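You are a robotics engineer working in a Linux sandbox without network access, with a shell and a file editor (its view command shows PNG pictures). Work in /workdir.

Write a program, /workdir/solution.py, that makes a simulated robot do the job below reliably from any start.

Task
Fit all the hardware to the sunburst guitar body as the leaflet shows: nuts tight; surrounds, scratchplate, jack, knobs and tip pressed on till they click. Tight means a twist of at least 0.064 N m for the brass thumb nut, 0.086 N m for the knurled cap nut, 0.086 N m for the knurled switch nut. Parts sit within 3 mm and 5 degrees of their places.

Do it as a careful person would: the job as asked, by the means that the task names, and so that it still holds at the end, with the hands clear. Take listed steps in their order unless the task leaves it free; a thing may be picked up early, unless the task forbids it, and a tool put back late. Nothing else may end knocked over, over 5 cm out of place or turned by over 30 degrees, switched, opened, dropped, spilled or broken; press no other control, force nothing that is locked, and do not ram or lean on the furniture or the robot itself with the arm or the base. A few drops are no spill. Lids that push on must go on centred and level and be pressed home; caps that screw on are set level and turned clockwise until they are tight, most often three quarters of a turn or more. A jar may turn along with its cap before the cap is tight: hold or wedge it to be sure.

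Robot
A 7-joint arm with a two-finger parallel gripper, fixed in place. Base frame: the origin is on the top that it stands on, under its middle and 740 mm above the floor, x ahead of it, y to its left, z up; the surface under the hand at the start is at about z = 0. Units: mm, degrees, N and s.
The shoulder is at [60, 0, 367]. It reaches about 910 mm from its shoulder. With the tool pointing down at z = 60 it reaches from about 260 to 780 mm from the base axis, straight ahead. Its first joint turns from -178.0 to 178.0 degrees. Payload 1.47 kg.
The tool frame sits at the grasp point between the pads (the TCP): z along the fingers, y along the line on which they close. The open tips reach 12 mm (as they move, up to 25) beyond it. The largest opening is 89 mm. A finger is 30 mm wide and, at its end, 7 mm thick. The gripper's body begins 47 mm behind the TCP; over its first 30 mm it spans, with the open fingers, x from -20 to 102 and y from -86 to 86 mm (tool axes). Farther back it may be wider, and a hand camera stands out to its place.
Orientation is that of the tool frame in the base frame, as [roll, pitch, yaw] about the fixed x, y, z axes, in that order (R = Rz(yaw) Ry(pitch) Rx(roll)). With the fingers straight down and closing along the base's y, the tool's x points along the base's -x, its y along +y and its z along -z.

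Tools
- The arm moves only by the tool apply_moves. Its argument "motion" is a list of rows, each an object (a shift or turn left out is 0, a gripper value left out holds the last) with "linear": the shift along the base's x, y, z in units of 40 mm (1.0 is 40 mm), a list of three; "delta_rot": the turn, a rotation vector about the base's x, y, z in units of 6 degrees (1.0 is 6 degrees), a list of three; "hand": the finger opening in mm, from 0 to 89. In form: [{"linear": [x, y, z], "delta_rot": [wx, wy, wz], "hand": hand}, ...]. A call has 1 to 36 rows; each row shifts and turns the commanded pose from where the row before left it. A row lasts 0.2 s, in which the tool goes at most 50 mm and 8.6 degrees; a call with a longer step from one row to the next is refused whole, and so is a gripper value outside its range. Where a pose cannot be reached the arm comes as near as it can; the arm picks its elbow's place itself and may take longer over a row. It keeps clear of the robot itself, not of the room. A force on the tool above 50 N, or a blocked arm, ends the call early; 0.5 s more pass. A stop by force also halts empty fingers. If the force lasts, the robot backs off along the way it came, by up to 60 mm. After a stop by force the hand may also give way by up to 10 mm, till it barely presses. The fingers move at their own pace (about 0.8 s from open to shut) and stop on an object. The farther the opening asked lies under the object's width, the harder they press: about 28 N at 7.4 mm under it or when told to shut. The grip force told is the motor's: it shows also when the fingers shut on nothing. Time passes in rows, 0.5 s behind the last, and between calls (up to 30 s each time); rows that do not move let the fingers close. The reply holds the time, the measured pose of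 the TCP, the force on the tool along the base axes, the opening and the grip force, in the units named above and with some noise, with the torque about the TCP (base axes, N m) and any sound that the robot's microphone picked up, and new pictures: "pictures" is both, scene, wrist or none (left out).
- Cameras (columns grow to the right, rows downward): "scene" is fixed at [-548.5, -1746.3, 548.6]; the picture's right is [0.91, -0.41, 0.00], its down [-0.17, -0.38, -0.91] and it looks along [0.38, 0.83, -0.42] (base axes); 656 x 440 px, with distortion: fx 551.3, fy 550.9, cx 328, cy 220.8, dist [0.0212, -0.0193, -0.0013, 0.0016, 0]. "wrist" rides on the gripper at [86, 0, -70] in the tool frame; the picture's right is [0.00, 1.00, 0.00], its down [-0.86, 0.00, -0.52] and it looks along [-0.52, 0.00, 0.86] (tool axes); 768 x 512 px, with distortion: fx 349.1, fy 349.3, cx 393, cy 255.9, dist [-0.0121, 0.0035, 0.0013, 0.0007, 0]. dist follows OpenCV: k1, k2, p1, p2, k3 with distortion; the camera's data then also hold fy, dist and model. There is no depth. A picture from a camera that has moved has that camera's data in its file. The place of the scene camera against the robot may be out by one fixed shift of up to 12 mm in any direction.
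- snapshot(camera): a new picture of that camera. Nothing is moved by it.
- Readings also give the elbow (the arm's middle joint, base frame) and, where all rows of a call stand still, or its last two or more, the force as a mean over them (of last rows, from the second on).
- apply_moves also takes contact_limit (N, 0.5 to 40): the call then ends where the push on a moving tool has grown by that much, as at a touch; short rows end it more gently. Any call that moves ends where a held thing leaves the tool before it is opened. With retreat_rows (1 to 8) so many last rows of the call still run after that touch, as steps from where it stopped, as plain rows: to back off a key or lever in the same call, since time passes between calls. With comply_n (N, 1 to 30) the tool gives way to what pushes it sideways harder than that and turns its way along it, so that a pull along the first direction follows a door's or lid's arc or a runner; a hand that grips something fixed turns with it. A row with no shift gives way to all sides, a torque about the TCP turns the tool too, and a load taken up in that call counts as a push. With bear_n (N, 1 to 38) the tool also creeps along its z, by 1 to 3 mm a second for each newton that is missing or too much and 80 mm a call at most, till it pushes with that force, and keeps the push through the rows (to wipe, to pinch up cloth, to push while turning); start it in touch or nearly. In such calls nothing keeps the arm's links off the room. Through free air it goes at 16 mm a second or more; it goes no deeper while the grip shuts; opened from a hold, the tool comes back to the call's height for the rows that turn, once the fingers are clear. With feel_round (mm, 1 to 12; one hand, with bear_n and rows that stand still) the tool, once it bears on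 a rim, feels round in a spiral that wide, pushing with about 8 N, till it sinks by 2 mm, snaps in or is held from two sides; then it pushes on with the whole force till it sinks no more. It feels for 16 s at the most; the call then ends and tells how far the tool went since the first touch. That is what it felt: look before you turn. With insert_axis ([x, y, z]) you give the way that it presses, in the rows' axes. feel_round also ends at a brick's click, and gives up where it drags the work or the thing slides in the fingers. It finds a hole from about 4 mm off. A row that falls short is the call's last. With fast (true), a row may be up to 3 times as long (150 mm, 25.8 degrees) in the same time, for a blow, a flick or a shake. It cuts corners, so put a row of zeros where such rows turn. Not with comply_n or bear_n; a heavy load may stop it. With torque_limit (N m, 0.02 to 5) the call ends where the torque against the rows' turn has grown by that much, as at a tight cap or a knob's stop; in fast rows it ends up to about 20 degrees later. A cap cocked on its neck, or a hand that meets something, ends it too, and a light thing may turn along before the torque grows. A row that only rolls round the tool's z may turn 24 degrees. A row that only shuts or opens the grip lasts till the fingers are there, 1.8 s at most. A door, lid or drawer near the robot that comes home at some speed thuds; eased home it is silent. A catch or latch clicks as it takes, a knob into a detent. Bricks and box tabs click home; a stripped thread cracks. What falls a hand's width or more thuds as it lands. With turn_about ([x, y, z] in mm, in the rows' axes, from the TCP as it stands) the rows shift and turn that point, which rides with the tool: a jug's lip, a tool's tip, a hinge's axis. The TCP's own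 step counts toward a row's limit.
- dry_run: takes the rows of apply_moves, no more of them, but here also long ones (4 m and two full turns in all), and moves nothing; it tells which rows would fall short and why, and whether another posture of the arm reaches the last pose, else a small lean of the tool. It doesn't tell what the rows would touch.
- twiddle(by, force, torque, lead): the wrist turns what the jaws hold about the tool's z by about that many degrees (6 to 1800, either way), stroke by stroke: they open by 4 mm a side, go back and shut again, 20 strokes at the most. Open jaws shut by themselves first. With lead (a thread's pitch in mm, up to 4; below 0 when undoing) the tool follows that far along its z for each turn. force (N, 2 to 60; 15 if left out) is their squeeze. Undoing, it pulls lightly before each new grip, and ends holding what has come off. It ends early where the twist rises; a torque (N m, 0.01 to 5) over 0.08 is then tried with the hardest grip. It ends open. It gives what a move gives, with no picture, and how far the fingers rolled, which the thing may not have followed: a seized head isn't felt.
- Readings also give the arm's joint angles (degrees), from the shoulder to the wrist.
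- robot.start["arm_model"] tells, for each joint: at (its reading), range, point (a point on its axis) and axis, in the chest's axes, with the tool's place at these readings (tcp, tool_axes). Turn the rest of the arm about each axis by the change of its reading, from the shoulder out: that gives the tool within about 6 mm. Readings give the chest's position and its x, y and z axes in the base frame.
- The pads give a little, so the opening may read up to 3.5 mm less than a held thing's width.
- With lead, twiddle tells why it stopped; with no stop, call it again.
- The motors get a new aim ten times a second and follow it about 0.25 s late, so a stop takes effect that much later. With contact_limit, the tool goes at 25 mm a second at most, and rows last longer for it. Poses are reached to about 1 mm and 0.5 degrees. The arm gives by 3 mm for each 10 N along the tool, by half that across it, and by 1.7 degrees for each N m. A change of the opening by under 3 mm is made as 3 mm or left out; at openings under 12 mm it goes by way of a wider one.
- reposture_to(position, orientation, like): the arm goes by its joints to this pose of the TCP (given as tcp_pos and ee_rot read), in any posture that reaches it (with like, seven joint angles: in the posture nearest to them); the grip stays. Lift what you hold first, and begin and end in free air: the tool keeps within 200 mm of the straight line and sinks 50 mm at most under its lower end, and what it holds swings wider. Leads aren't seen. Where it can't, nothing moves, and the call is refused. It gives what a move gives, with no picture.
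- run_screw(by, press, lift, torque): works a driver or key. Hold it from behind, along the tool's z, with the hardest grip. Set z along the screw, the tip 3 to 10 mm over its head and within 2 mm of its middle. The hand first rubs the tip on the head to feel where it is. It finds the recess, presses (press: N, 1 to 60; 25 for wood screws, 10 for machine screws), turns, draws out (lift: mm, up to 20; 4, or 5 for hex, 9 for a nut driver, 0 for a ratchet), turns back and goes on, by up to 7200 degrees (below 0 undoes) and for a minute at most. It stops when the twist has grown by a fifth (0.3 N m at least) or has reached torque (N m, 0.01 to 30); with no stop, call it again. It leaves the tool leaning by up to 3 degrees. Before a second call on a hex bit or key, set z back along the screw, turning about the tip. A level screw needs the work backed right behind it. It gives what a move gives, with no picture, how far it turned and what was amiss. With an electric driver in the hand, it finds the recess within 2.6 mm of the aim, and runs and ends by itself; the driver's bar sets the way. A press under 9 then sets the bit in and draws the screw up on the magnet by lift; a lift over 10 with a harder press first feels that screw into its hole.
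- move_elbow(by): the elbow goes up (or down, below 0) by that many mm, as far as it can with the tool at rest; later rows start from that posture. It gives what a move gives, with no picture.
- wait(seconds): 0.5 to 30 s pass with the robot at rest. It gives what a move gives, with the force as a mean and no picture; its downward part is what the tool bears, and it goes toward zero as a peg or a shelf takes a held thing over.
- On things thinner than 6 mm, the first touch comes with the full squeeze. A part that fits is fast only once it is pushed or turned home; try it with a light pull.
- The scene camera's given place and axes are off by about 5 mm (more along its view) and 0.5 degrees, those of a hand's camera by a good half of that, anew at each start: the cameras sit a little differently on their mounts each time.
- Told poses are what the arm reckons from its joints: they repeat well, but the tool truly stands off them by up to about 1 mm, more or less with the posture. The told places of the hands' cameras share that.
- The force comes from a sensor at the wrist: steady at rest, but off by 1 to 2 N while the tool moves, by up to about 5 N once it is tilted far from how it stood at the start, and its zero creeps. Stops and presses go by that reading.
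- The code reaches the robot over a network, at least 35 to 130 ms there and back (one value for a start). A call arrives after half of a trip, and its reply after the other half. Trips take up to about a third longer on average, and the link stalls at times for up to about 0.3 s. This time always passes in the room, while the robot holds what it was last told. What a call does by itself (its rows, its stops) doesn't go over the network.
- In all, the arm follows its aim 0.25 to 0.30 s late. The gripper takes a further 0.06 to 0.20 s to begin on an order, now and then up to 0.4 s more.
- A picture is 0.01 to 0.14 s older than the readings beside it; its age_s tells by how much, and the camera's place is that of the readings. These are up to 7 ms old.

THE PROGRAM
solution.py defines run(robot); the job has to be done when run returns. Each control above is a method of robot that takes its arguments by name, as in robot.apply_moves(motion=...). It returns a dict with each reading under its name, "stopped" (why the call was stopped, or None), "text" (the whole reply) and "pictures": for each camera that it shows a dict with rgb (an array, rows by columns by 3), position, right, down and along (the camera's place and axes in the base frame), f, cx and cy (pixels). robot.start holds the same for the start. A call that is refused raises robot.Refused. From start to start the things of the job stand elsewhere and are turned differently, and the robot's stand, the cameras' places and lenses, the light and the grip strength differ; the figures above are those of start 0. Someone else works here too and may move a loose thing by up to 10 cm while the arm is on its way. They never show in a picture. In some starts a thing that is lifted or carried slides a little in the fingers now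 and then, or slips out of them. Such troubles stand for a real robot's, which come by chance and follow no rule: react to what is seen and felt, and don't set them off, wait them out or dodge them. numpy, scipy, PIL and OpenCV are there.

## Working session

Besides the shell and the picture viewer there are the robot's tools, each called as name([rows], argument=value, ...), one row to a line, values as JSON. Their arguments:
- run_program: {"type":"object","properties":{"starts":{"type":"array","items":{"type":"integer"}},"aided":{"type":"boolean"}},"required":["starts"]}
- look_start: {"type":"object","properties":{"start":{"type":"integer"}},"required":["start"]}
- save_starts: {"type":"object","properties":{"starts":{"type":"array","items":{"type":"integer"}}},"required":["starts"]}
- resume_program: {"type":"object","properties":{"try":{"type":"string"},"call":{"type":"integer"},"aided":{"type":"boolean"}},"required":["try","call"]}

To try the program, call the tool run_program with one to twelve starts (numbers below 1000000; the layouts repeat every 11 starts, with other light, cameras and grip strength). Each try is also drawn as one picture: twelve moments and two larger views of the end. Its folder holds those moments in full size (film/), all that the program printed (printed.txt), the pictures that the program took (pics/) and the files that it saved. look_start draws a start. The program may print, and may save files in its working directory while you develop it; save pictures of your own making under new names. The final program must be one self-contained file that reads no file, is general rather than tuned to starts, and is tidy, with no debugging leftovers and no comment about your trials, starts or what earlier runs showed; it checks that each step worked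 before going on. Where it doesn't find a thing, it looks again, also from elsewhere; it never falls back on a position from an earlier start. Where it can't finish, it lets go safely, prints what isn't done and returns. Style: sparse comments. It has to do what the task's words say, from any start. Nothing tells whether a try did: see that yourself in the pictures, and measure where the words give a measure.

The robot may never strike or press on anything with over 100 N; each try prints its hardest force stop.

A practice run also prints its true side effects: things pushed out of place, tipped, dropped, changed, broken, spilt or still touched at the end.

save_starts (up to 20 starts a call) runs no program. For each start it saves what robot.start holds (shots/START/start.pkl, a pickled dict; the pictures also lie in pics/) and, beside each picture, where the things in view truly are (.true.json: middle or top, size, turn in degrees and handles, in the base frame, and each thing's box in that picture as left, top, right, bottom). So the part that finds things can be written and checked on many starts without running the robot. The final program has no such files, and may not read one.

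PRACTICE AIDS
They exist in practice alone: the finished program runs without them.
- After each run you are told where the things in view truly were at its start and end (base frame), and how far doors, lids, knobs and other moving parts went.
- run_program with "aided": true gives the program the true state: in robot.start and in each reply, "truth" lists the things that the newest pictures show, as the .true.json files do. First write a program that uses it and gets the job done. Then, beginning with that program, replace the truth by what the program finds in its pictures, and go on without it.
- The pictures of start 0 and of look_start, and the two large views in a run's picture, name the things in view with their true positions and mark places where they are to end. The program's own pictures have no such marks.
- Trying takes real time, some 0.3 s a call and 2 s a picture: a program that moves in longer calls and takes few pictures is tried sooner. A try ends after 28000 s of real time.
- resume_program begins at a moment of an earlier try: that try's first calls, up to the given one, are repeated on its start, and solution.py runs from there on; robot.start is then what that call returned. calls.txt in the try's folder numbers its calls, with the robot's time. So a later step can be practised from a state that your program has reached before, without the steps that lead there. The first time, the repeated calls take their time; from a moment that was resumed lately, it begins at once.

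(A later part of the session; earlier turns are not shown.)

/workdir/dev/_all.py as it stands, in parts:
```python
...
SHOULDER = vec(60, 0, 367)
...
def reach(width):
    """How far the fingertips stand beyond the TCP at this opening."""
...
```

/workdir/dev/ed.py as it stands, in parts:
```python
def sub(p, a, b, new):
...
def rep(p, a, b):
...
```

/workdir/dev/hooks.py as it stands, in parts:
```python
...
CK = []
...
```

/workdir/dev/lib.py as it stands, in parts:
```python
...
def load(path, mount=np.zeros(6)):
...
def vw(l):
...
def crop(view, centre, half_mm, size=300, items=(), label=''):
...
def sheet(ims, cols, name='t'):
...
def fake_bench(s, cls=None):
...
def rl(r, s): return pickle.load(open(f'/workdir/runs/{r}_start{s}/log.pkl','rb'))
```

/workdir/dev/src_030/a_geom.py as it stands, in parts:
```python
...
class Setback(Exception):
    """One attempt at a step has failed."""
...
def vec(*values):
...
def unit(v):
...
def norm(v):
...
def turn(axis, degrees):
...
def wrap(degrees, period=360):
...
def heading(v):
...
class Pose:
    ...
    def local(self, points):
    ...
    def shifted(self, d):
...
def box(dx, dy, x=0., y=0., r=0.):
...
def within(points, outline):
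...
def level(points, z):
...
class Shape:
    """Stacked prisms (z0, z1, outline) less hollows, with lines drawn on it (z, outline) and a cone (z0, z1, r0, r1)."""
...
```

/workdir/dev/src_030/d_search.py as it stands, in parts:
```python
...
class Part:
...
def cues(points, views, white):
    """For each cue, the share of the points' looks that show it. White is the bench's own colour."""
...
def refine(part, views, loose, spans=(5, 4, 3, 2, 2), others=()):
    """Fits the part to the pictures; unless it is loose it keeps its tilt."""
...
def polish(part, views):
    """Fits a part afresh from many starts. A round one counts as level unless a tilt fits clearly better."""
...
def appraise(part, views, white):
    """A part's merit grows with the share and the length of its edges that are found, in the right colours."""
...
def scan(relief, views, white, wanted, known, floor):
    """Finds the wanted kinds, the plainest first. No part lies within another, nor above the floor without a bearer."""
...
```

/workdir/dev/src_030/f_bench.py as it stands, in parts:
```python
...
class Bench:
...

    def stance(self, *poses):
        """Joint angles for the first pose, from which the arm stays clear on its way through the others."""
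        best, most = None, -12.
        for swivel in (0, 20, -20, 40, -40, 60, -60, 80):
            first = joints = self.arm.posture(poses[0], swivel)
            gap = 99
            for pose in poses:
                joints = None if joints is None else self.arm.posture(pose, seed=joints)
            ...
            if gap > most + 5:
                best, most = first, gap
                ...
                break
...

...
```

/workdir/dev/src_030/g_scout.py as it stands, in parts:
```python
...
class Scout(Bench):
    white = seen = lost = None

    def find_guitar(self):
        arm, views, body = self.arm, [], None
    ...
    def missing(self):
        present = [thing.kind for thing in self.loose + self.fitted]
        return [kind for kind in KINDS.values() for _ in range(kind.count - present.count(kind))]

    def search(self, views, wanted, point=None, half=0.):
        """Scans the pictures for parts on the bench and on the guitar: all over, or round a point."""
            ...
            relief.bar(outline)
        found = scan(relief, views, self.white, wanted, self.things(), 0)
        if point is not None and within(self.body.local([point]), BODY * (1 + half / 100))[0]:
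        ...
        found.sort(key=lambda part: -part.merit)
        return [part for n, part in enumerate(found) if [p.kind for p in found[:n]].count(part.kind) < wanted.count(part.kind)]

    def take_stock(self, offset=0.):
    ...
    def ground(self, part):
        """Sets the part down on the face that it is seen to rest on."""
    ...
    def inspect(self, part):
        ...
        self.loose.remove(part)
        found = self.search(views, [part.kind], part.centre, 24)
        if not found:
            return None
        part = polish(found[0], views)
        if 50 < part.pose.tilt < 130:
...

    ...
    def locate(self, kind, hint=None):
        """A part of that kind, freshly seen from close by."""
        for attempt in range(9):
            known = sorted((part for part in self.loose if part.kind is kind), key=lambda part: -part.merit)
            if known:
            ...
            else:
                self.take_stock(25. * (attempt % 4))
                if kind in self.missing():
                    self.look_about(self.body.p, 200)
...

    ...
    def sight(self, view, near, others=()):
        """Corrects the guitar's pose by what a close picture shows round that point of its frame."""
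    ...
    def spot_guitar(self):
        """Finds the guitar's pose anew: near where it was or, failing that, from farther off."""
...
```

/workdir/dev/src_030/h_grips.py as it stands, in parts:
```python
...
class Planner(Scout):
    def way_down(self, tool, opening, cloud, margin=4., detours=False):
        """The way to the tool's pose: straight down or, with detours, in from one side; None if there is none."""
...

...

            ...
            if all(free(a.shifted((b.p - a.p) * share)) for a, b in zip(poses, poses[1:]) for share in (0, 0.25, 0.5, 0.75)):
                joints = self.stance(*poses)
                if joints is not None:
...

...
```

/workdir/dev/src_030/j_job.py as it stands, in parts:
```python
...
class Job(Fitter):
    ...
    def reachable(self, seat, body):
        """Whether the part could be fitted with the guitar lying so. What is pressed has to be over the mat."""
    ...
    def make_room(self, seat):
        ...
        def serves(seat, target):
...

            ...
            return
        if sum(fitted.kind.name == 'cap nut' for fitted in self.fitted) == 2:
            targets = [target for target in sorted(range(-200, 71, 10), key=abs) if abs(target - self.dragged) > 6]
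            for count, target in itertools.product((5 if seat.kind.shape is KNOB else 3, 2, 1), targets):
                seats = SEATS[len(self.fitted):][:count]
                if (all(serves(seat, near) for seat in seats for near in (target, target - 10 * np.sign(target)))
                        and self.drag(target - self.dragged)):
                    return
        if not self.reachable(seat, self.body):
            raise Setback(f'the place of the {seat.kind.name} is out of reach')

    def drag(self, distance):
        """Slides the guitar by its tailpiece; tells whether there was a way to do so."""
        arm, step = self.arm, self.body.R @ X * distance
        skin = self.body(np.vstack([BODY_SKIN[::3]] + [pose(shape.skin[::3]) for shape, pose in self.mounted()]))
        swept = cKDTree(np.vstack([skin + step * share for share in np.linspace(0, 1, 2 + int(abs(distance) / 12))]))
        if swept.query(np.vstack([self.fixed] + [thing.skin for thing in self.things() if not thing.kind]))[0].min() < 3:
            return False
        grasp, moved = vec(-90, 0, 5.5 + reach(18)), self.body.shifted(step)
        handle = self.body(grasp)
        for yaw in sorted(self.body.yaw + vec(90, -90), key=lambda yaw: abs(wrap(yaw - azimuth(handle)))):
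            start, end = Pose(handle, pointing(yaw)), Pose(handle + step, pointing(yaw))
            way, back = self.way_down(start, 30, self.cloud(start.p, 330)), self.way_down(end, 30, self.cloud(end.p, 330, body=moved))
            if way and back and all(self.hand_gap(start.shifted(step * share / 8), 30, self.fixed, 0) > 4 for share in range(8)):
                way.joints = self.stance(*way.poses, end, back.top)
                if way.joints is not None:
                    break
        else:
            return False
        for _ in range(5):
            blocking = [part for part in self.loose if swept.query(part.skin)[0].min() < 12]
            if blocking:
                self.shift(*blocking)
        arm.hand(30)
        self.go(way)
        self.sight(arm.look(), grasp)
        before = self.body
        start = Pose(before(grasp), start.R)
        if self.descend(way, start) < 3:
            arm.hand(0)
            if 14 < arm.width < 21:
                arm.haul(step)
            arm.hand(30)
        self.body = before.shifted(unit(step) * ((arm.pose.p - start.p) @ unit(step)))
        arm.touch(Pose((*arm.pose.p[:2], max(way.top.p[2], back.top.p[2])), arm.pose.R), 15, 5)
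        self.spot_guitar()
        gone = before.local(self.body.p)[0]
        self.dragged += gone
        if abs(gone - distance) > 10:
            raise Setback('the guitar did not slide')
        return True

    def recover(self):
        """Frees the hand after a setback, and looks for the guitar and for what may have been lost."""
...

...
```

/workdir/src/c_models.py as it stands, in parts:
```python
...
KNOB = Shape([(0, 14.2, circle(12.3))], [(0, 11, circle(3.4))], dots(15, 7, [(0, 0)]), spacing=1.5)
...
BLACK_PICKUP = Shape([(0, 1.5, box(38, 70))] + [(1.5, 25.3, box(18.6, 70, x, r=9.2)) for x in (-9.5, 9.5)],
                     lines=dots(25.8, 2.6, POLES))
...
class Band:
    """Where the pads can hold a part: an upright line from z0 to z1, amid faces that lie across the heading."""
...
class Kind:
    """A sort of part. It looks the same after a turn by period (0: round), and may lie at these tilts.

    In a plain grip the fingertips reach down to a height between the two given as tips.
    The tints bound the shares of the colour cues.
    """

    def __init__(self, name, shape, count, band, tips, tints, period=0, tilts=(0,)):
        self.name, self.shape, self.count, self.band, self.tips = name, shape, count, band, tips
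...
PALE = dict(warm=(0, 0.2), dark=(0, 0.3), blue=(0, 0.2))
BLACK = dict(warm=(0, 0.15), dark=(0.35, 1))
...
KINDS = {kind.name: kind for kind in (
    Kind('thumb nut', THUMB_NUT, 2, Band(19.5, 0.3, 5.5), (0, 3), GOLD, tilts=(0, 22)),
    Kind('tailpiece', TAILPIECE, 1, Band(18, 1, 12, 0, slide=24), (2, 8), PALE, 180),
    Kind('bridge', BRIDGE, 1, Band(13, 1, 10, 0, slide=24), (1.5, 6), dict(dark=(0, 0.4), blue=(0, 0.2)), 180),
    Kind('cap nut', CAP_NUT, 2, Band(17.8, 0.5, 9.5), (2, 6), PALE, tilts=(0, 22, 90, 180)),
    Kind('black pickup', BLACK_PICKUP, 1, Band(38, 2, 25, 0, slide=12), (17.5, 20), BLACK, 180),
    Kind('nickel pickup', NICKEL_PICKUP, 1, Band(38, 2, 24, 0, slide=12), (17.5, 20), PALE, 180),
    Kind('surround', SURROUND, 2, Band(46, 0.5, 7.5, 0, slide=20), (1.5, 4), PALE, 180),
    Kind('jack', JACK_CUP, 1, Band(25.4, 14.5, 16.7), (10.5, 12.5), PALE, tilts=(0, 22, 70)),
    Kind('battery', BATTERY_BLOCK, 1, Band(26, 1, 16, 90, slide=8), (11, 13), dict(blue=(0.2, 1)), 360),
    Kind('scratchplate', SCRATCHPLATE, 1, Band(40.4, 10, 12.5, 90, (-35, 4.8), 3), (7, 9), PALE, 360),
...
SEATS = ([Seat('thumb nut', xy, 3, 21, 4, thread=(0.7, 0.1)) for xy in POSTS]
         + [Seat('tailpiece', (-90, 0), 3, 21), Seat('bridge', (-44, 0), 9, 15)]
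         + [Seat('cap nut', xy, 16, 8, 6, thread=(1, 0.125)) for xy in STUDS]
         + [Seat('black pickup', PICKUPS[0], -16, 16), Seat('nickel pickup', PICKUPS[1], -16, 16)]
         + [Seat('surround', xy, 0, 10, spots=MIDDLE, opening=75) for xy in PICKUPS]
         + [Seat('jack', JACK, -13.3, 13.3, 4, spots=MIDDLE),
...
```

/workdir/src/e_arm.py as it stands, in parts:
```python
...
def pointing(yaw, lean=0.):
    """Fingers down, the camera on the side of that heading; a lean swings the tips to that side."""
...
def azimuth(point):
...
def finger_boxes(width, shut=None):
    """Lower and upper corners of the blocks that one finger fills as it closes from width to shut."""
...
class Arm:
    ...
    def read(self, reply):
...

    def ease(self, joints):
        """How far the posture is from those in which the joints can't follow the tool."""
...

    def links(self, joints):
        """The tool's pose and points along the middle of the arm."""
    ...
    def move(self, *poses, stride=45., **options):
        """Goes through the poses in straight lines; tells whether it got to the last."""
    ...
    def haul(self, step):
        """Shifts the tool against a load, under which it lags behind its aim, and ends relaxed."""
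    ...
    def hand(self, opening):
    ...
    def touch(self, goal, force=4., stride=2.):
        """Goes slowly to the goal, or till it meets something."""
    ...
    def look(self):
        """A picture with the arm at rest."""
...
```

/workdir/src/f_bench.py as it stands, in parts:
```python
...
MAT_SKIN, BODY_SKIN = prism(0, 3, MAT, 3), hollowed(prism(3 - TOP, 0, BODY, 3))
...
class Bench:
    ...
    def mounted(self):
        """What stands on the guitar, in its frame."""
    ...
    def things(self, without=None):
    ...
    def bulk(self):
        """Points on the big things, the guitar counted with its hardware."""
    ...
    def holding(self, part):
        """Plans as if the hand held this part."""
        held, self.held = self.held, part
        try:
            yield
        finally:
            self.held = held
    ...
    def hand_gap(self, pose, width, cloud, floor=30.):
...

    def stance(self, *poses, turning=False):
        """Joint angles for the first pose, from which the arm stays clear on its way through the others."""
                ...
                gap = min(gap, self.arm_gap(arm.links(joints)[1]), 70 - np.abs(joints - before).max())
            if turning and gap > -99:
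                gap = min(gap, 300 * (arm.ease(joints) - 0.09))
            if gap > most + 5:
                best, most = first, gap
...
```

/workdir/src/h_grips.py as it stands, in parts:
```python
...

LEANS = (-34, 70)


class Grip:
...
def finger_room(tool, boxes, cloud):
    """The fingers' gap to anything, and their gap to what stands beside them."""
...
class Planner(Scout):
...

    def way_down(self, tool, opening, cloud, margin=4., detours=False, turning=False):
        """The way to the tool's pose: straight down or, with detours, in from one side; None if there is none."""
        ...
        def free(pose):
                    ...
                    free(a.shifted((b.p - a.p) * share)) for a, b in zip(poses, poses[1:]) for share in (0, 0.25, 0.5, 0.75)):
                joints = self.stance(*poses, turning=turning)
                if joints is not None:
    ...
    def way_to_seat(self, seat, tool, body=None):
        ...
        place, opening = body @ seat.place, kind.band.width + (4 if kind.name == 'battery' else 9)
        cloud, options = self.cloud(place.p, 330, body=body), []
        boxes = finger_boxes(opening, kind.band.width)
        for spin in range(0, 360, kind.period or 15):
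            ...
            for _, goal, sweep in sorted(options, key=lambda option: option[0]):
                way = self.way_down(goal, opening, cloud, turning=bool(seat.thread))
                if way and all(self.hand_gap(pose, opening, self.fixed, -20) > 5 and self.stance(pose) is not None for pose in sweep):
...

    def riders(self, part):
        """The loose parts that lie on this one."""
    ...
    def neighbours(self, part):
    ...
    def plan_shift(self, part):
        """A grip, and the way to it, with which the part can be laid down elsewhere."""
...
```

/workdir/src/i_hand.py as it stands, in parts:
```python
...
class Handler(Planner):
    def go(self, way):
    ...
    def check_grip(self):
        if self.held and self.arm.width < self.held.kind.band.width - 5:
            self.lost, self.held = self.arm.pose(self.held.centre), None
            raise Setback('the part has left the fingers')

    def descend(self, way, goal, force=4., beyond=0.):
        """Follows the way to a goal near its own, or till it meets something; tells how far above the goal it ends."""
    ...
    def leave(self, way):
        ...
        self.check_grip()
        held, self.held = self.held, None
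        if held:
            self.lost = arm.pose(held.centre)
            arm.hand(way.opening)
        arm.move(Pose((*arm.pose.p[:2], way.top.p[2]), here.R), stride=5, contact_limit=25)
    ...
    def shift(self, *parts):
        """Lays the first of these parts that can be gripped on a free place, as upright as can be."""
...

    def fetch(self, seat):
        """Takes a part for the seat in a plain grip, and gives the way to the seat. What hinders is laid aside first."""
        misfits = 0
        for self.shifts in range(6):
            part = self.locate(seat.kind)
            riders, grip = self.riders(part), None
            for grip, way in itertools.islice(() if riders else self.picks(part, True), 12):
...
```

View /workdir/pics/t.jpg

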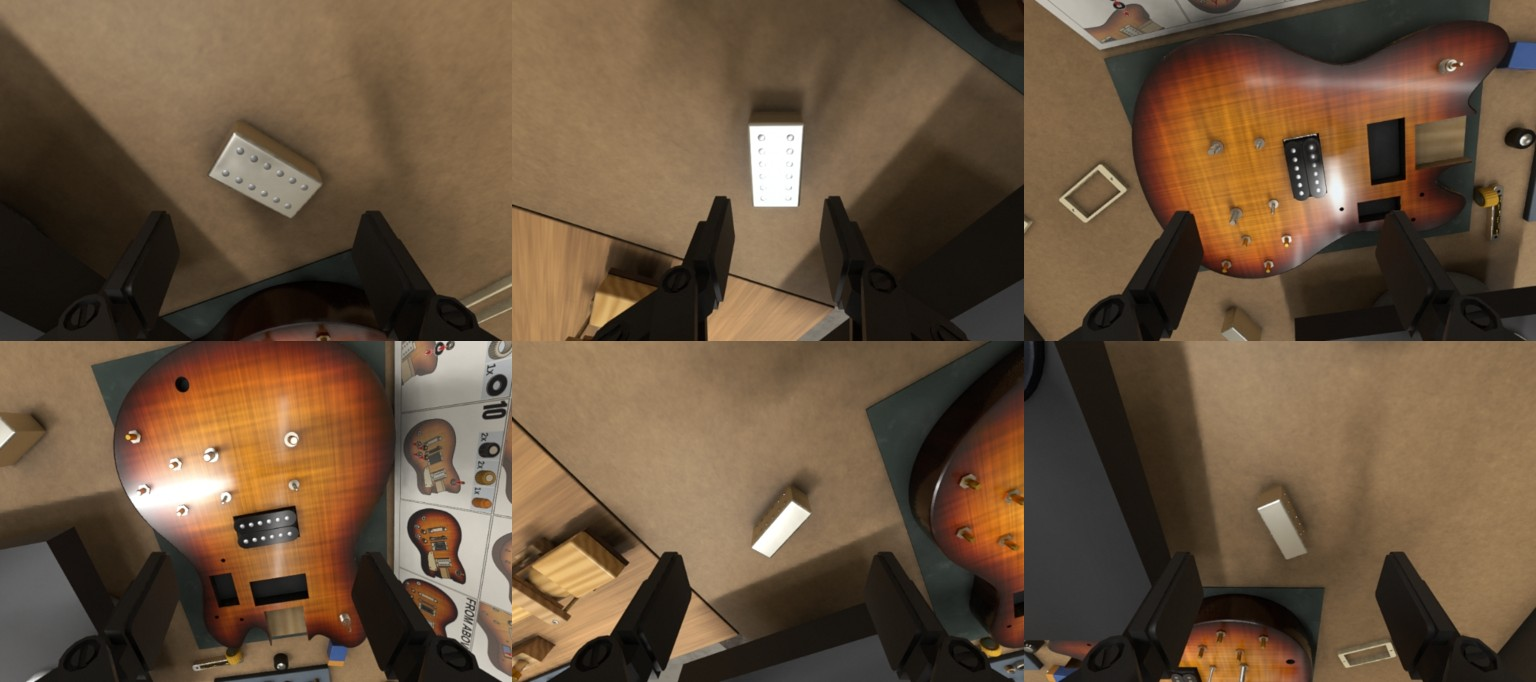

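```bash
cd /workdir
cat src/d_search.py; sed -n '110,245p' src/a_geom.py | sed -n '/^class Shape/,$p'
```

```text
# ---------------------------------------------------------------- finding the loose parts

class Part:
    def __init__(self, kind, pose, shape=None):
        self.kind, self.shape, self.pose = kind, shape or kind.shape, pose
        self.score = self.merit = 0.

    @property
    def centre(self):
        return self.pose(self.shape.centre)

    @property
    def skin(self):
        return self.pose(self.shape.skin)

    @property
    def foot(self):
        return self.pose(self.shape.points)[:, 2].min()


def nearest_views(views, point, count=4):
    seeing = [view for view in views if view.clearance(view.project(point)) > 8 * view.scale(point)]
    return sorted(seeing, key=lambda view: norm(view.pose.p - point))[:count]


def cues(points, views, white):
    """For each cue, the share of the points' looks that show it. White is the bench's own colour."""
    found = [np.zeros((0, 4))]
    for view, chosen in zip(views, points):
        pixels = view.project(chosen)
        pixels = pixels[view.clearance(pixels) > 2]
        if len(pixels):
            colour = view.sample(pixels[None], view.rgb)[0] + 5.
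            red, green, blue = np.log(colour / white).T
            found.append(np.c_[blue - green < -0.33, blue - green > 0.45, red - green > 0.19, colour[:, 1] < 0.45 * view.grey])
    found = np.vstack(found)
    return dict(zip(('warm', 'blue', 'red', 'dark'), found.sum(0) / max(len(found), 1)))


def off_colour(part, views, white):
    shape, points = part.shape, []
    for view in views:
        way = unit(part.pose.local(view.pose.p) - shape.flesh)
        facing = shape.holds(shape.flesh - 2 * way) | shape.holds(shape.flesh - way)
        facing &= ~shape.holds(shape.flesh[:, None] + way[:, None] * shape.MARCH[:, None]).any(1)
        points.append(part.pose(shape.flesh[facing]))
    shares = cues(points, views, white)
    return sum(max(low - shares[cue], shares[cue] - high, 0) for cue, (low, high) in part.kind.tints.items())


def overlap(a, b):
    """The larger share of either thing that lies within the other."""
    if norm(a.centre - b.centre) > a.shape.radius + b.shape.radius or not len(b.shape.bulk):
        return 0.
    return max(p.shape.covers(p.pose.local(q.pose(q.shape.bulk))).mean() for p, q in ((a, b), (b, a)))


class Relief:
    """The pictures' edges laid over each other on level planes, where a true edge lines up at its own height."""
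    CELL, RISE, BORDER = 1.5, 2.5, 42

    def __init__(self, views, frame, x_range, y_range, supports=9):
        self.supports, layers = supports, supports + 12
        pad = vec(-1, 1) * self.BORDER * self.CELL
        self.grid = plane(frame, x_range + pad, y_range + pad, 0, self.CELL)
        self.frame, self.corner = frame, frame.local(self.grid[0, 0])
        self.open = np.ones(np.array(self.grid.shape[:2]) - 2 * self.BORDER, np.uint8)
        field = np.zeros((layers,) + self.grid.shape[:2], np.complex64)
        total = np.full(field.shape, 1e-3, np.float32)
        for view in views:
            offset = self.grid[::8, ::8] - view.pose.p
            nearness = (200 / np.linalg.norm(offset, axis=2)) ** 4 * (view.clearance(view.project(self.grid[::8, ::8])) > 0)
            rows, columns = np.nonzero(nearness > 0.04)
            if len(rows) < 4:
                continue
            window = np.s_[rows.min() * 8:rows.max() * 8 + 8, columns.min() * 8:columns.max() * 8 + 8]
            grid = self.grid[window]
            weight = (200 / np.maximum(np.linalg.norm(grid - view.pose.p, axis=2), 170)) ** 4
            low, high = (view.project(grid + Z * z).astype(np.float32) for z in (0, self.RISE * layers))
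            depth = view.pose.local(grid)[..., 2:].astype(np.float32)
            top = view.pose.local(grid + Z * self.RISE * layers)[..., 2:].astype(np.float32)
            for k in range(layers):
                share = k / layers
                pixels = low + (high - low) * (share * top / (share * top + (1 - share) * depth))
                sheet = view.sample(pixels)
                dx, dy = (cv2.Sobel(sheet, -1, i, 1 - i, scale=1 / 8) for i in (1, 0))
                xx, yy, xy = (cv2.transform(a * b, np.ones((1, 3), np.float32)) for a, b in ((dx, dx), (dy, dy), (dx, dy)))
                clear = weight * (view.sample(pixels, view.margin) > 4)
                field[k][window] += (yy - xx - 2j * xy) * (clear / (xx + yy + 9 ** 2))
                total[k][window] += clear
        field /= total
        self.answers = np.zeros((8,) + field.shape, np.uint8)
        for way, k in np.ndindex(8, layers):
            self.answers[way, k] = np.clip((field[k] * np.exp(-2j * math.pi * way / 8)).real, 0, 1) * 255

    def cells(self, points):
        return np.round((points - self.corner) / [self.CELL, self.CELL, self.RISE]).astype(int)

    def erase(self, thing):
        """Takes out the edges that a known thing accounts for."""
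        i, j, k = self.cells(self.frame.local(thing.pose(thing.shape.points))).T
        for answer in self.answers:
            for a, b, c in zip(np.maximum(k - 1, 0), j - 1, i - 1):
                answer[a:a + 3, b:b + 3, c:c + 3] = 0

    def bar(self, outline, outside=False):
        corners = self.cells(self.frame.local(outline))[:, :2] - self.BORDER
        self.open &= cv2.fillPoly(np.zeros_like(self.open), [corners.astype(np.int32)], 1) == outside

    def respond(self, shape, R):
        """How well the shape, so turned, matches at each place and support; also where its origin then lies."""
        eyes = [R.T @ turn(Z, side) @ vec(130, 0, 300) for side in (45, 135, 225, 315)]
        points, tangents = (np.vstack(arrays) @ R.T for arrays in zip(*[shape.edges(eye) for eye in eyes]))
        origin = -(R @ shape.centre * [1, 1, 0] + Z * (shape.points @ R.T)[:, 2].min())
        chosen = np.random.default_rng(0).permutation(np.nonzero(np.abs(tangents[:, 2]) < 0.6)[0])[:50 + int(shape.radius)]
        cells = np.round((points[chosen] + origin) / [self.CELL, self.CELL, self.RISE]).astype(int) + [self.BORDER, self.BORDER, 0]
        ways = np.round(np.arctan2(tangents[chosen, 1], tangents[chosen, 0]) * 8 / math.pi).astype(int) % 8
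        rows, columns = self.open.shape
        total = np.zeros((self.supports, rows, columns), np.uint16)
        for (i, j, k), way in zip(cells, ways):
            total += self.answers[way][k:k + self.supports, j:j + rows, i:i + columns]
        return total, len(ways) * 255, origin

    def propose(self, shape, turns, count):
        """The best places of the shape, in any of these turns."""
        found = []
        for R in turns:
            total, full, origin = self.respond(shape, R)
            best = total.max(0) * self.open
            rows, columns = np.nonzero((best == cv2.dilate(best, np.ones((5, 5)))) & (best > 0.15 * full))
            for n in np.argsort(-best[rows, columns].astype(int))[:count]:
                j, i = rows[n], columns[n]
                spot = self.grid[j + self.BORDER, i + self.BORDER] + Z * self.RISE * total[:, j, i].argmax()
                found.append((best[j, i] / full, spot, Pose(spot + self.frame.R @ origin, self.frame.R @ R)))
        kept = []
        for guess in sorted(found, key=lambda guess: -guess[0]):
            if len(kept) < count and all(norm((guess[1] - other[1])[:2]) > 4 for other in kept):
                kept.append(guess)
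        return [guess[2] for guess in kept]


def turns(kind, tilt):
    if kind.period:
        return [turn(Z, yaw) for yaw in range(0, kind.period, 5)]
    return [turn(Z, side) @ turn(Y, tilt) for side in range(0, 360, 360 if tilt % 180 == 0 else 45 if tilt < 45 else 15)]


def refine(part, views, loose, spans=(5, 4, 3, 2, 2), others=()):
    """Fits the part to the pictures; unless it is loose it keeps its tilt."""
    if part.kind.period:
        spins = np.eye(3) if loose else [Z]
    else:
        spins = part.pose.R.T[:2] if loose else np.zeros((0, 3))
    free = np.vstack([np.eye(6)[:3], np.c_[np.zeros((len(spins), 3)), spins]])
    part.pose, part.score = fit(part.shape, part.pose, views, spans, free, others, (0.05,) * 3 + (0.02,) * 3)
    return part


def polish(part, views):
    """Fits a part afresh from many starts. A round one counts as level unless a tilt fits clearly better."""
    kind, centre = part.kind, part.centre
    if kind.period:
        starts = [(part.pose.shifted(part.pose.R @ step), False) for step in (0 * X, 4 * X, -4 * X, 5 * Y, -5 * Y)]
    else:
        slopes = [(heading(part.pose.axis), part.pose.tilt)]
        for tilt in kind.tilts:
            slopes += [(0, tilt)] if tilt % 180 == 0 else itertools.product(range(0, 360, 60 if tilt < 45 else 30), (tilt - 8, tilt + 7))
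        ways = [(turn(Z, side) @ turn(Y, tilt), 1 < tilt < 179) for side, tilt in slopes]
        starts = [(Pose(centre - R @ part.shape.centre, R), loose) for R, loose in ways]
    guesses = [(refine(Part(kind, pose), views, loose, (8, 6, 4)), loose) for pose, loose in starts]
    guesses.sort(key=lambda guess: -guess[0].score - (not guess[1]))
    guesses = [(refine(guess, views, loose, (4, 3, 2, 2)), loose) for guess, loose in guesses[:8]]
    best = max(guesses, key=lambda guess: guess[0].score * (7 < guess[0].pose.tilt < 173 if guess[1] else 1.12))[0]
    if not kind.period:
        best.pose.R = turn(Z, heading(best.pose.axis)) @ turn(Y, best.pose.tilt)
    return best


def appraise(part, views, white):
    """A part's merit grows with the share and the length of its edges that are found, in the right colours."""
    length = np.mean([view.outline(part.shape, part.pose)[3].sum() for view in views] or [0]) * part.shape.spacing
    part.merit = (part.score - 0.2 - off_colour(part, views, white)) * length ** 0.3
    return part


def scan(relief, views, white, wanted, known, floor):
    """Finds the wanted kinds, the plainest first. No part lies within another, nor above the floor without a bearer."""
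    wanted, found = list(wanted), []

    def free(part, most):
        return all(overlap(part, other) < most for other in known + found)

    def borne(part):
        return part.foot < floor + 6 or any(other.shape.covers(other.pose.local(part.skin - Z * depth)).any()
                                            for other in known + found if other.shape in (TRAY, SCRATCHPLATE) for depth in (1.5, 4))

    for thing in known:
        relief.erase(thing)
    for least in (1.3, 0.7, 0.15):
        guesses = []
        for kind in dict.fromkeys(wanted):
            for tilt in kind.tilts:
                likely = (Part(kind, pose) for pose in relief.propose(kind.shape, turns(kind, tilt), 50))
                likely = (part for part in likely if free(part, 0.35)
                          and off_colour(part, nearest_views(views, part.centre), white) < 0.25)
                for part in itertools.islice(likely, 4 * wanted.count(kind) + 4):
                    near = nearest_views(views, part.centre)
                    appraise(refine(part, near, tilt % 180 != 0), near, white)
                    part.merit -= 0.08 * (tilt != 0) + 0.4 * (tilt > 45 and kind.tints is PALE)
                    guesses.append(part)
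        for part in sorted(guesses, key=lambda part: -part.merit):
            if part.merit > least + 0.7 * (not borne(part)) and part.kind in wanted and free(part, 0.2):
                wanted.remove(part.kind)
                found.append(part)
                relief.erase(part)
    return found
class Shape:
    """Stacked prisms (z0, z1, outline) less hollows, with lines drawn on it (z, outline) and a cone (z0, z1, r0, r1)."""
    CELL = 0.5
    MARCH = vec(1.2, 2, 3, 4, 5.5, 7, 9, 12, 15, 19, 24, 30)

    def __init__(self, solids, hollows=(), lines=(), cone=None, spacing=2.):
        self.spacing, solids = spacing, list(solids)
        rims = [(z, outline) for z0, z1, outline in solids + list(hollows) for z in (z0, z1)] + list(lines)
        self.walls = []
        for z0, z1, outline in solids + list(hollows):
            side = unit(np.roll(outline, -1, 0) - outline)
            count = round((z1 - z0) / spacing)
            self.walls.append(([level(outline, z0 + (k + 0.5) * (z1 - z0) / count) for k in range(count)],
                               level(side[:, ::-1] * [1, -1], 0), (side * np.roll(side, 1, 0)).sum(1) < 0.7, level(0 * side, 1)))
        if cone:
            z0, z1, r0, r1 = cone
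            rims.append((z1, circle(r1)))
            steps = np.linspace((z0, r0), (z1, r1), 1 + round(2 * (z1 - z0)))
            solids += [(a[0], b[0], circle((a[1] + b[1]) / 2)) for a, b in zip(steps, steps[1:])]
            self.walls.append(([level(circle(r), z) for z, r in steps[1::2]], level(circle(z1 - z0), r0 - r1),
                               np.zeros(48, bool), unit(level(circle(r1 - r0), z1 - z0))))
        traced = [(z, *resample(outline, spacing)) for z, outline in rims]
        self.points = np.vstack([level(points, z) for z, points, _ in traced])
        self.tangents = np.vstack([level(tangents, 0) for _, _, tangents in traced])
        self.low, self.high = self.points.min(0), self.points.max(0)
        self.centre = (self.low + self.high) / 2
        self.radius = float(np.linalg.norm(self.points - self.centre, axis=1).max())
        self.origin = self.low - 2 * self.CELL
        size = np.ceil((self.high - self.origin) / self.CELL).astype(int) + 3
        self.cells = np.zeros(size[::-1], bool)
        heights = self.origin[2] + np.arange(size[2]) * self.CELL
        for value, group in ((True, solids), (False, hollows)):
            for z0, z1, outline in group:
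                mask = np.zeros(size[[1, 0]], np.uint8)
                cv2.fillPoly(mask, [np.round((outline - self.origin[:2]) / self.CELL * 16).astype(np.int32)], 1, shift=4)
                layers = (heights > z0 - 0.26) & (heights < z1 + 0.26)
                self.cells[layers] = np.where(mask > 0, value, self.cells[layers])
        self.core = ndimage.binary_erosion(self.cells, np.ones((3, 3, 3)))
        self.skin = np.vstack([prism(z0, z1, outline, 2.) for z0, z1, outline in solids if z1 - z0 > 1] + [self.points])
        self.bulk, self.flesh = self.some(self.core), self.some(self.cells & ~self.core)

    def some(self, cells):
        points = np.argwhere(cells)[:, ::-1] * self.CELL + self.origin
        return np.random.default_rng(0).permutation(points)[:300]

    def index(self, points):
        i = np.clip(np.round((points - self.origin) / self.CELL).astype(int), 0, np.array(self.core.shape[::-1]) - 1)
        return i[..., 2], i[..., 1], i[..., 0]

    def holds(self, points):
        return self.core[self.index(points)]

    def covers(self, points):
        return self.cells[self.index(points)]

    def edges(self, eye):
        """Points and tangents of the edges seen from eye, all in the shape's own frame."""
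        points, tangents = [self.points], [self.tangents]
        for rings, normals, sharp, slopes in self.walls:
            for ring in rings:
                front = ((eye - ring) * normals).sum(1) > 0
                turning = sharp | (front != np.roll(front, 1))
                points.append(ring[turning])
                tangents.append(slopes[turning])
        points, tangents = np.vstack(points), np.vstack(tangents)
        way = unit(eye - points)
        seen = ~self.holds(points[:, None] + way[:, None] * self.MARCH[:, None]).any(1)
        seen &= np.abs((way * tangents).sum(1)) < 0.97
        return points[seen], tangents[seen]


class Group:
    """Shapes with their poses, to be fitted as one; what lies below their common floor is hidden."""

    def __init__(self, members):
        self.members = members

    def edges(self, eye):
        found = [(pose, *shape.edges(pose.local(eye))) for shape, pose in self.members]
        points, ways = np.vstack([pose(points) for pose, points, _ in found]), np.vstack([ways @ pose.R.T for pose, _, ways in found])
        return points[points[:, 2] > -0.1], ways[points[:, 2] > -0.1]
```

```bash
cd /workdir; sed -n '/^def fit/,$p' src/b_vision.py; sed -n '/def outline/,/^def /p' src/b_vision.py | head -40
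```

```text
def fit(shape, pose, views, spans=(6, 4, 3, 2, 2), free=np.eye(6), others=(), stiffness=(0.05,) * 6):
    """Moves a shape till its edges lie on those in the pictures; returns the pose and the share of edges found."""
    start, score = pose, 0.
    for span in spans:
        rows, errors, weights, total = [], [], [], 1e-6
        for view in views:
            points, pixels, normals, weight = view.outline(shape, pose, others)
            if len(points) < 4:
                continue
            offsets, worth = view.match(pixels, normals, span)
            q = view.pose.local(points)
            slope = np.c_[normals, -(normals * q[:, :2]).sum(1) / q[:, 2]] * view.focal[0] / q[:, 2:]
            slope = slope @ view.pose.R.T
            rows.append(np.c_[slope, np.radians(np.cross(points - pose.p, slope))])
            errors.append(offsets)
            weights.append(weight * worth)
            total += weight.sum()
        if not rows:
            return pose, 0.
        rows, errors, weights = np.vstack(rows) @ free.T, np.concatenate(errors), np.concatenate(weights)
        gone = free @ np.r_[pose.p - start.p, rotvec(pose.R @ start.R.T)]
        spring = np.abs(free) @ np.asarray(stiffness, float)
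        step = np.zeros(len(free))
        for _ in range(4):
            w = weights / (1 + ((errors - rows @ step) / (0.3 * span)) ** 2)
            step = np.linalg.solve(rows.T @ (rows * w[:, None]) + np.diag(spring + 0.3), rows.T @ (w * errors) - spring * gone)
        score = float((weights * np.exp(-0.5 * ((errors - rows @ step) / 0.8) ** 2)).sum() / total)
        pose = pose.nudged(step @ free)
    return pose, score
    def outline(self, shape, pose, others=()):
        """The shape's visible edge points in space and in the picture, with their normals there."""
        points, tangents = shape.edges(pose.local(self.pose.p))
        points, tangents = pose(points), tangents @ pose.R.T
        pixels = self.project(points)
        seen = self.clearance(pixels) > 2
        way = unit(self.pose.p - points)
        for other, at in others:
            offset = at(other.centre) - points
            along = (offset * way).sum(1)
            near = seen & (np.linalg.norm(offset - along[:, None] * way, axis=1) < other.radius)
            if near.any():
                steps = np.maximum(along[near, None] + np.linspace(-1, 1, 40) * other.radius, 1.)
                seen[near] = ~other.holds(at.local(points[near, None] + way[near, None] * steps[..., None])).any(1)
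        points, tangents, pixels = points[seen], tangents[seen], pixels[seen]
        run = (self.project(points + 0.1 * tangents) - pixels) * 10
        weights = np.minimum(np.linalg.norm(run, axis=1) / self.scale(pose.p), 1)
        return points, pixels, unit(run)[:, ::-1] * [1, -1], weights

    def match(self, pixels, normals, span):
        """For each point, the offset along its normal to the likeliest edge, and that edge's worth (0 to 1)."""
        steps = np.arange(-math.ceil(span) - 2, math.ceil(span) + 2.1, 0.5)
        line = pixels[:, None] + normals[:, None] * steps[:, None]
        side = normals[:, None, ::-1] * [1, -1]
        left, mid, right = self.sample(line - side), self.sample(line), self.sample(line + side)
        profile = (left + mid + right) / 3
        across = np.linalg.norm(profile[:, 3:] - profile[:, :-3], axis=2) / 1.5
        along = np.linalg.norm(right - left, axis=2) / 2
        along = (along[:, 1:-2] + along[:, 2:-1]) / 2
        steps = steps[1:-2] + 0.25
        before, here, after = across[:, :-2], across[:, 1:-1], across[:, 2:]
        worth = here ** 2 / (here ** 2 + 3 * along[:, 1:-1] ** 2 + 4 ** 2)
        worth *= (here >= before) & (here > after) & (self.clearance(line[:, 2:-3]) > 1)
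        offsets = steps[1:-1] + 0.25 * (after - before) / np.maximum(2 * here - before - after, 1e-3)
        offsets = np.where(worth > 0, offsets, 0)
        best = np.argmax(worth * (1 + here / 40) ** 0.5 * np.exp(-0.5 * (offsets / (0.6 * span)) ** 2), 1)
        rows = np.arange(len(best))
        return offsets[rows, best], worth[rows, best]
```

```bash
cd /workdir; export OMP_NUM_THREADS=1; cat > /tmp/e1.py <<'EOF'
exec(open('/workdir/dev/ed.py').read())
# --- no twiddle near the robot; drag by the cavity
sub('e_arm.py','    def ease(self','    def links(self','')
rep('f_bench.py','def stance(self, *poses, turning=False):','def stance(self, *poses):')
rep('f_bench.py','''            if turning and gap > -99:
                gap = min(gap, 300 * (arm.ease(joints) - 0.09))
''','')
rep('h_grips.py',', detours=False, turning=False):',', detours=False):')
rep('h_grips.py','self.stance(*poses, turning=turning)','self.stance(*poses)')
rep('h_grips.py',', turning=bool(seat.thread))',')')
rep('h_grips.py','''        cloud, options = self.cloud(place.p, 330, body=body), []
''','''        if seat.thread and norm((place.p - SHOULDER)[:2]) < STEADY_RADIUS:
            return None
        cloud, options = self.cloud(place.p, 330, body=body), []
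''')
rep('h_grips.py','LEANS = (-34, 70)\n','LEANS = (-34, 70)\nSTEADY_RADIUS = 280  # nearer to the shoulder the folded arm can\'t turn a nut smoothly\n')
sub('j_job.py',"        if sum(fitted.kind.name == 'cap nut'","        if not self.reachable(seat, self.body):",'''        targets = [target for target in sorted(range(-200, 71, 10), key=abs) if abs(target - self.dragged) > 6]
        for count, target in itertools.product((5 if seat.kind.shape is KNOB else 3, 2, 1), targets):
            seats = SEATS[len(self.fitted):][:count]
            if (all(serves(seat, target - spare * np.sign(target)) for seat in seats for spare in (0, 30 if seat.thread else 10))
                    and self.drag(target - self.dragged)):
                return
''')
sub('j_job.py','    def drag(self','    def recover','''    def drag(self, distance):
        """Slides the guitar by a cavity while that is empty, later by the tailpiece; tells whether there was a way to do so."""
        arm, step = self.arm, self.body.R @ X * distance
        skin = self.body(np.vstack([BODY_SKIN[::3]] + [pose(shape.skin[::3]) for shape, pose in self.mounted()]))
        swept = cKDTree(np.vstack([skin + step * share for share in np.linspace(0, 1, 2 + int(abs(distance) / 12))]))
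        if swept.query(np.vstack([self.fixed] + [thing.skin for thing in self.things() if not thing.kind]))[0].min() < 3:
            return False
        hollow = all(seat.kind.shape is not BLACK_PICKUP for seat in self.fitted)
        grasp, opening, play = (vec(0, 0, reach(44) - 10), 44, 4.5) if hollow else (vec(-90, 0, 5.5 + reach(18)), 30, 0)
        handle, moved, ahead = self.body(grasp), self.body.shifted(step), unit(step)
        for yaw in sorted(self.body.yaw + vec(90, -90) + 90 * hollow, key=lambda yaw: abs(wrap(yaw - azimuth(handle)))):
            start, end = Pose(handle, pointing(yaw)), Pose(handle + step, pointing(yaw))
            way = self.way_down(start, opening, self.cloud(start.p, 330))
            back = self.way_down(end, opening, self.cloud(end.p, 330, body=moved))
            if way and back and all(self.hand_gap(start.shifted(step * share / 8), opening, self.fixed, 0) > 4 for share in range(8)):
                way.joints = self.stance(*way.poses, end, back.top)
                if way.joints is not None:
                    break
        else:
            return False
        for _ in range(5):
            blocking = [part for part in self.loose if swept.query(part.skin)[0].min() < 12]
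            if blocking:
                self.shift(*blocking)
        arm.hand(opening)
        self.go(way)
        self.sight(arm.look(), grasp)
        before = self.body
        start = Pose(before(grasp), start.R)
        if self.descend(way, start) < 3:
            if hollow:
                arm.haul(step + ahead * play)
                arm.move(arm.pose.shifted(-ahead * play))
            else:
                arm.hand(0)
                if 14 < arm.width < 21:
                    arm.haul(step)
                arm.hand(opening)
        self.body = before.shifted(ahead * ((arm.pose.p - start.p) @ ahead))
        arm.touch(Pose((*arm.pose.p[:2], max(way.top.p[2], back.top.p[2])), arm.pose.R), 15, 5)
        self.spot_guitar()
        gone = before.local(self.body.p)[0]
        self.dragged += gone
        if abs(gone - distance) > 10:
            raise Setback('the guitar did not slide')
        return True

''')
# --- toppled long parts
rep('a_geom.py','class Group:','''class Rolled:
    """A shape turned over onto another face, with the origin amid that face."""
    MARCH = Shape.MARCH

    def __init__(self, shape, R):
        self.shape, self.spacing, self.radius = shape, shape.spacing, shape.radius
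        self.pose = Pose(-R @ shape.centre * [1, 1, 0] - Z * (shape.points @ R[2]).min(), R)
        self.points, self.skin, self.bulk, self.flesh = map(self.pose, (shape.points, shape.skin, shape.bulk, shape.flesh))
        self.low, self.high, self.centre = self.points.min(0), self.points.max(0), self.pose(shape.centre)

    def holds(self, points):
        return self.shape.holds(self.pose.local(points))

    def covers(self, points):
        return self.shape.covers(self.pose.local(points))

    def edges(self, eye):
        points, tangents = self.shape.edges(self.pose.local(eye))
        return self.pose(points), tangents @ self.pose.R.T


class Group:''')
sub('c_models.py','    def __init__(self, name, shape, count, band, tips','PALE = ','''    def __init__(self, name, shape, count, band, tips, tints, period=0, tilts=(0,), rolls=()):
        self.name, self.shape, self.count, self.band, self.tips = name, shape, count, band, tips
        self.tints, self.period, self.tilts, self.upright = tints, period, tilts, self
        foot = shape.points[shape.points[:, 2] < 0.6]
        self.topple = math.degrees(math.atan2(np.abs(foot[:, :2]).max(0).min(), shape.bulk[:, 2].mean()))
        self.toppled = [self.rolled(roll) for roll in rolls]

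    def rolled(self, roll):
        """The kind as it lies after so much of a roll about its length; tipping it towards x rolls it back."""
        shape = Rolled(self.shape, turn(Y, -roll) @ turn(Z, self.band.sides[0] + 90))
        width, length, height = shape.high - shape.low
        kind = Kind(self.name, shape, 0, Band(width, 1, height - 1, 0, slide=length / 5), (1.5, 4), self.tints, 360)
        kind.upright = self
        return kind


''')
rep('c_models.py',"    The tints bound the shares of the colour cues.\n","    The tints bound the shares of the colour cues. A long part may fall over by these rolls.\n")
rep('c_models.py',"(2, 8), PALE, 180)","(2, 8), PALE, 180, rolls=(90, 180))")
rep('c_models.py',"dict(dark=(0, 0.4), blue=(0, 0.2)), 180)","dict(dark=(0, 0.4), blue=(0, 0.2)), 180, rolls=(90, 180))")
rep('c_models.py',"(17.5, 20), BLACK, 180)","(17.5, 20), BLACK, 180, rolls=(90, 180))")
rep('c_models.py',"(17.5, 20), PALE, 180)","(17.5, 20), PALE, 180, rolls=(90, 180))")
rep('c_models.py',"dict(blue=(0.2, 1)), 360)","dict(blue=(0.2, 1)), 360, rolls=(90,))")
sub('d_search.py','def polish(','def appraise','''def polish(part, views, fallen=False):
    """Fits a part afresh from many starts. It counts as level unless a tilt fits clearly better; a long one only after a fall."""
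    kind, centre = part.kind, part.centre
    if kind.period:
        R = turn(Z, part.pose.yaw)
        slopes = [(side, 14) for side in range(0, 360, 90)] + [(heading(part.pose.axis), part.pose.tilt)]
        ways = [(R, R @ step, False) for step in (0 * X, 4 * X, -4 * X, 5 * Y, -5 * Y)]
        ways += [(turn(turn(Z, side) @ Y, tilt) @ R, 0, True) for side, tilt in slopes if fallen]
    else:
        slopes = [(heading(part.pose.axis), part.pose.tilt)]
        for tilt in kind.tilts:
            slopes += [(0, tilt)] if tilt % 180 == 0 else itertools.product(range(0, 360, 60 if tilt < 45 else 30), (tilt - 8, tilt + 7))
        ways = [(turn(Z, side) @ turn(Y, tilt), 0, 1 < tilt < 179) for side, tilt in slopes]
    starts = [(Pose(centre + step - R @ part.shape.centre, R), loose) for R, step, loose in ways]
    guesses = [(refine(Part(kind, pose), views, loose, (8, 6, 4)), loose) for pose, loose in starts]
    guesses.sort(key=lambda guess: -guess[0].score - (not guess[1]))
    guesses = [(refine(guess, views, loose, (4, 3, 2, 2)), loose) for guess, loose in guesses[:8]]
    best = max(guesses, key=lambda guess: guess[0].score * (7 < guess[0].pose.tilt < 173 if guess[1] else 1.12))[0]
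    if not kind.period:
        best.pose.R = turn(Z, heading(best.pose.axis)) @ turn(Y, best.pose.tilt)
    return best


''')
rep('d_search.py','def scan(relief, views, white, wanted, known, floor):','def scan(relief, views, white, wanted, fallen, known, floor):')
rep('d_search.py','''        for kind in dict.fromkeys(wanted):
            for tilt in kind.tilts:''','''        for kind in [form for kind in dict.fromkeys(wanted) for form in [kind] + kind.toppled * (kind in fallen)]:
            for tilt in kind.tilts:''')
rep('d_search.py','''                    appraise(refine(part, near, tilt % 180 != 0), near, white)
''','''                    appraise(refine(part, near, tilt % 180 != 0 or (kind.period and kind.upright in fallen)), near, white)
''')
rep('d_search.py','4 * wanted.count(kind) + 4','4 * wanted.count(kind.upright) + 4')
rep('d_search.py','''and part.kind in wanted and free(part, 0.2):
                wanted.remove(part.kind)''','''and part.kind.upright in wanted and free(part, 0.2):
                wanted.remove(part.kind.upright)''')
rep('g_scout.py','    white = seen = lost = None\n','    white = seen = lost = None\n    fallen = ()\n')
rep('g_scout.py','present = [thing.kind for','present = [thing.kind.upright for')
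rep('g_scout.py','self.white, wanted, self.things()','self.white, wanted, self.fallen, self.things()')
rep('g_scout.py','''        return [part for n, part in enumerate(found) if [p.kind for p in found[:n]].count(part.kind) < wanted.count(part.kind)]''',
'''        kinds = [part.kind.upright for part in found]
        return [part for n, part in enumerate(found) if kinds[:n].count(kinds[n]) < wanted.count(kinds[n])]''')
rep('g_scout.py','self.search(views, [part.kind], part.centre, 24)','self.search(views, [part.kind.upright], part.centre, 24)')
rep('g_scout.py','part = polish(found[0], views)','part = polish(found[0], views, part.kind.upright in self.fallen)')
rep('g_scout.py','if part.kind is kind), key','if part.kind.upright is kind), key')
rep('g_scout.py','''            else:
                self.take_stock(25.''','''            else:
                self.fallen += (kind,) * (attempt > 1)
                self.take_stock(25.''')
rep('h_grips.py','    def riders(self','''    def way_to_tip(self, part):
        """The way down beside a toppled part, and the arc on which one pad then tips it onto its next face."""
        width, _, height = part.shape.high - part.shape.low
        opening, cloud, ahead = max(width, height) + 16, self.cloud(part.centre, 330, part), part.pose.R @ X
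        tilts = np.linspace(0, math.degrees(math.atan2(width, height)) + 22, 8)
        arc = [part.pose(X * (width / 2 + tilt / 15) + turn(Y, tilt) @ (-width, 0, height - 4)) for tilt in tilts]
        landing = part.pose(level(box(width + height + 10, 2 * part.shape.high[1], height / 2 + 5), 5))
        if part.foot > 1 or part.pose.tilt > 1 or within(cloud, landing).any():
            return None
        for yaw in sorted(part.pose.yaw + vec(90, -90), key=lambda yaw: abs(wrap(yaw - azimuth(part.centre)))):
            poses = [Pose(point + ahead * opening / 2 + Z * reach(opening), pointing(yaw)) for point in [arc[0] - 5 * ahead] + arc]
            way = self.way_down(poses[0], opening, cloud)
            if way and self.way_down(poses[-1], opening, cloud) and all(finger_room(pose, finger_boxes(opening), cloud)[1] > 3 for pose in poses):
                return way, poses[1:]
        return None

    def riders(self''')
rep('i_hand.py','''            self.lost, self.held = self.arm.pose(self.held.centre), None
            raise Setback('the part has left the fingers')
''','''            self.lose()
            raise Setback('the part has left the fingers')

    def lose(self):
        self.fallen += (self.held.kind.upright,)
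        self.lost, self.held = self.arm.pose(self.held.centre), None
''')
rep('i_hand.py','''        held, self.held = self.held, None
        if held:
            self.lost = arm.pose(held.centre)
''','''        held = self.held
        if held:
            self.lose()
''')
rep('i_hand.py','''    def fetch(self, seat):''','''    def tip_over(self, part):
        """Tips a toppled part onto its next face, or first lays it where there is room for that."""
        arm, plan = self.arm, self.way_to_tip(part)
        if not plan:
            return self.shift(part, *self.neighbours(part))
        way, arc = plan
        arm.hand(way.opening)
        self.go(way)
        if self.descend(way, way.goal) < 2:
            arm.move(*arc, stride=2, contact_limit=10)
        part.pose = part.pose.shifted(part.pose.R @ X * (part.shape.high[0] + part.shape.centre[2] + 4))
        arm.touch(Pose((*arm.pose.p[:2], way.top.p[2]), arm.pose.R), 10, 5)

    def fetch(self, seat):''')
rep('i_hand.py','''        for self.shifts in range(6):
            part = self.locate(seat.kind)
''','''        for self.shifts in range(7):
            part = self.locate(seat.kind)
            if part.kind is not seat.kind:
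                self.tip_over(part)
                continue
''')
EOF
python3 /tmp/e1.py; grep -n "def within" -A6 src/a_geom.py; grep -n "def box" -A8 src/a_geom.py; cat > /tmp/t1.py <<'EOF'
exec(open('/workdir/dev/lib.py').read())
L=rl('031',7); CK=pickle.load(open('runs/031_start7/ck.pkl','rb'))
b=fake_bench(7,Job); b.white=CK[-1]['white']; b.loose=[p for p in b.loose if 'pickup' not in p.kind.name]
K=KINDS['nickel pickup']; b.fallen=(K,)
V=[vw(L[i]) for i in (48,49,50,51)]; t=time.time()
F=b.search(V,[K],vec(57,321,0),130); print(time.time()-t)
for p in F:
    print(p.centre,p.kind is K,p.shape.high,p.score,p.merit,p.pose.tilt); p=polish(p,V,True); print(p.centre,p.score,p.pose.tilt,p.pose.yaw); b.ground(p); b.loose.append(p)
    r=b.way_to_tip(p); print(r and [x.p.round(1) for x in r[1]]); print(b.plan_shift(p))
    for k in [K]+K.toppled:
      for yaw in (0,180):
        q=Part(k,Pose(p.centre-k.shape.centre,p.pose.R@turn(Z,yaw))); q=appraise(polish(q,V),V,b.white); print('  ',k.shape.high,yaw,round(q.score,3),round(q.merit,3))
sheet([crop(v,p.centre,55,300,[(p.shape,p.pose)]) for v in V],4)
EOF
python3 /tmp/t1.py
```

```text
142:def within(points, outline):
143-    contour = outline.astype(np.float32)
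144-    return np.array([cv2.pointPolygonTest(contour, (p[0], p[1]), False) > 0 for p in points], bool)
145-
146-
147-def inside(outline, spacing):
148-    """A grid of points within an outline."""
123:def box(dx, dy, x=0., y=0., r=0.):
124-    corners = np.array([[1, 1], [-1, 1], [-1, -1], [1, -1]]) * [dx / 2 - r, dy / 2 - r] + [x, y]
125-    if not r:
126-        return corners
127-    a = np.radians(np.arange(4)[:, None] * 90 + np.linspace(0, 90, 7))
128-    return (corners[:, None] + r * np.stack([np.cos(a), np.sin(a)], -1)).reshape(-1, 2)
129-
130-
131-def resample(outline, spacing):Traceback (most recent call last):
  File "/tmp/t1.py", line 6, in <module>
    F=b.search(V,[K],vec(57,321,0),130); print(time.time()-t)
  File "/workdir/dev/_all.py", line 1329, in search
    found = scan(relief, views, self.white, wanted, self.fallen, self.things(), 0)
  File "/workdir/dev/_all.py", line 835, in scan
    likely = (Part(kind, pose) for pose in relief.propose(kind.shape, turns(kind, tilt), 50))
                                           ~~~~~~~~~~~~~~^^^^^^^^^^^^^^^^^^^^^^^^^^^^^^^^^^^
  File "/workdir/dev/_all.py", line 757, in propose
    total, full, origin = self.respond(shape, R)
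                          ~~~~~~~~~~~~^^^^^^^^^^
  File "/workdir/dev/_all.py", line 750, in respond
    total += self.answers[way][k:k + self.supports, j:j + rows, i:i + columns]
ValueError: operands could not be broadcast together with shapes (9,174,174) (6,174,174) (9,174,174) 
```

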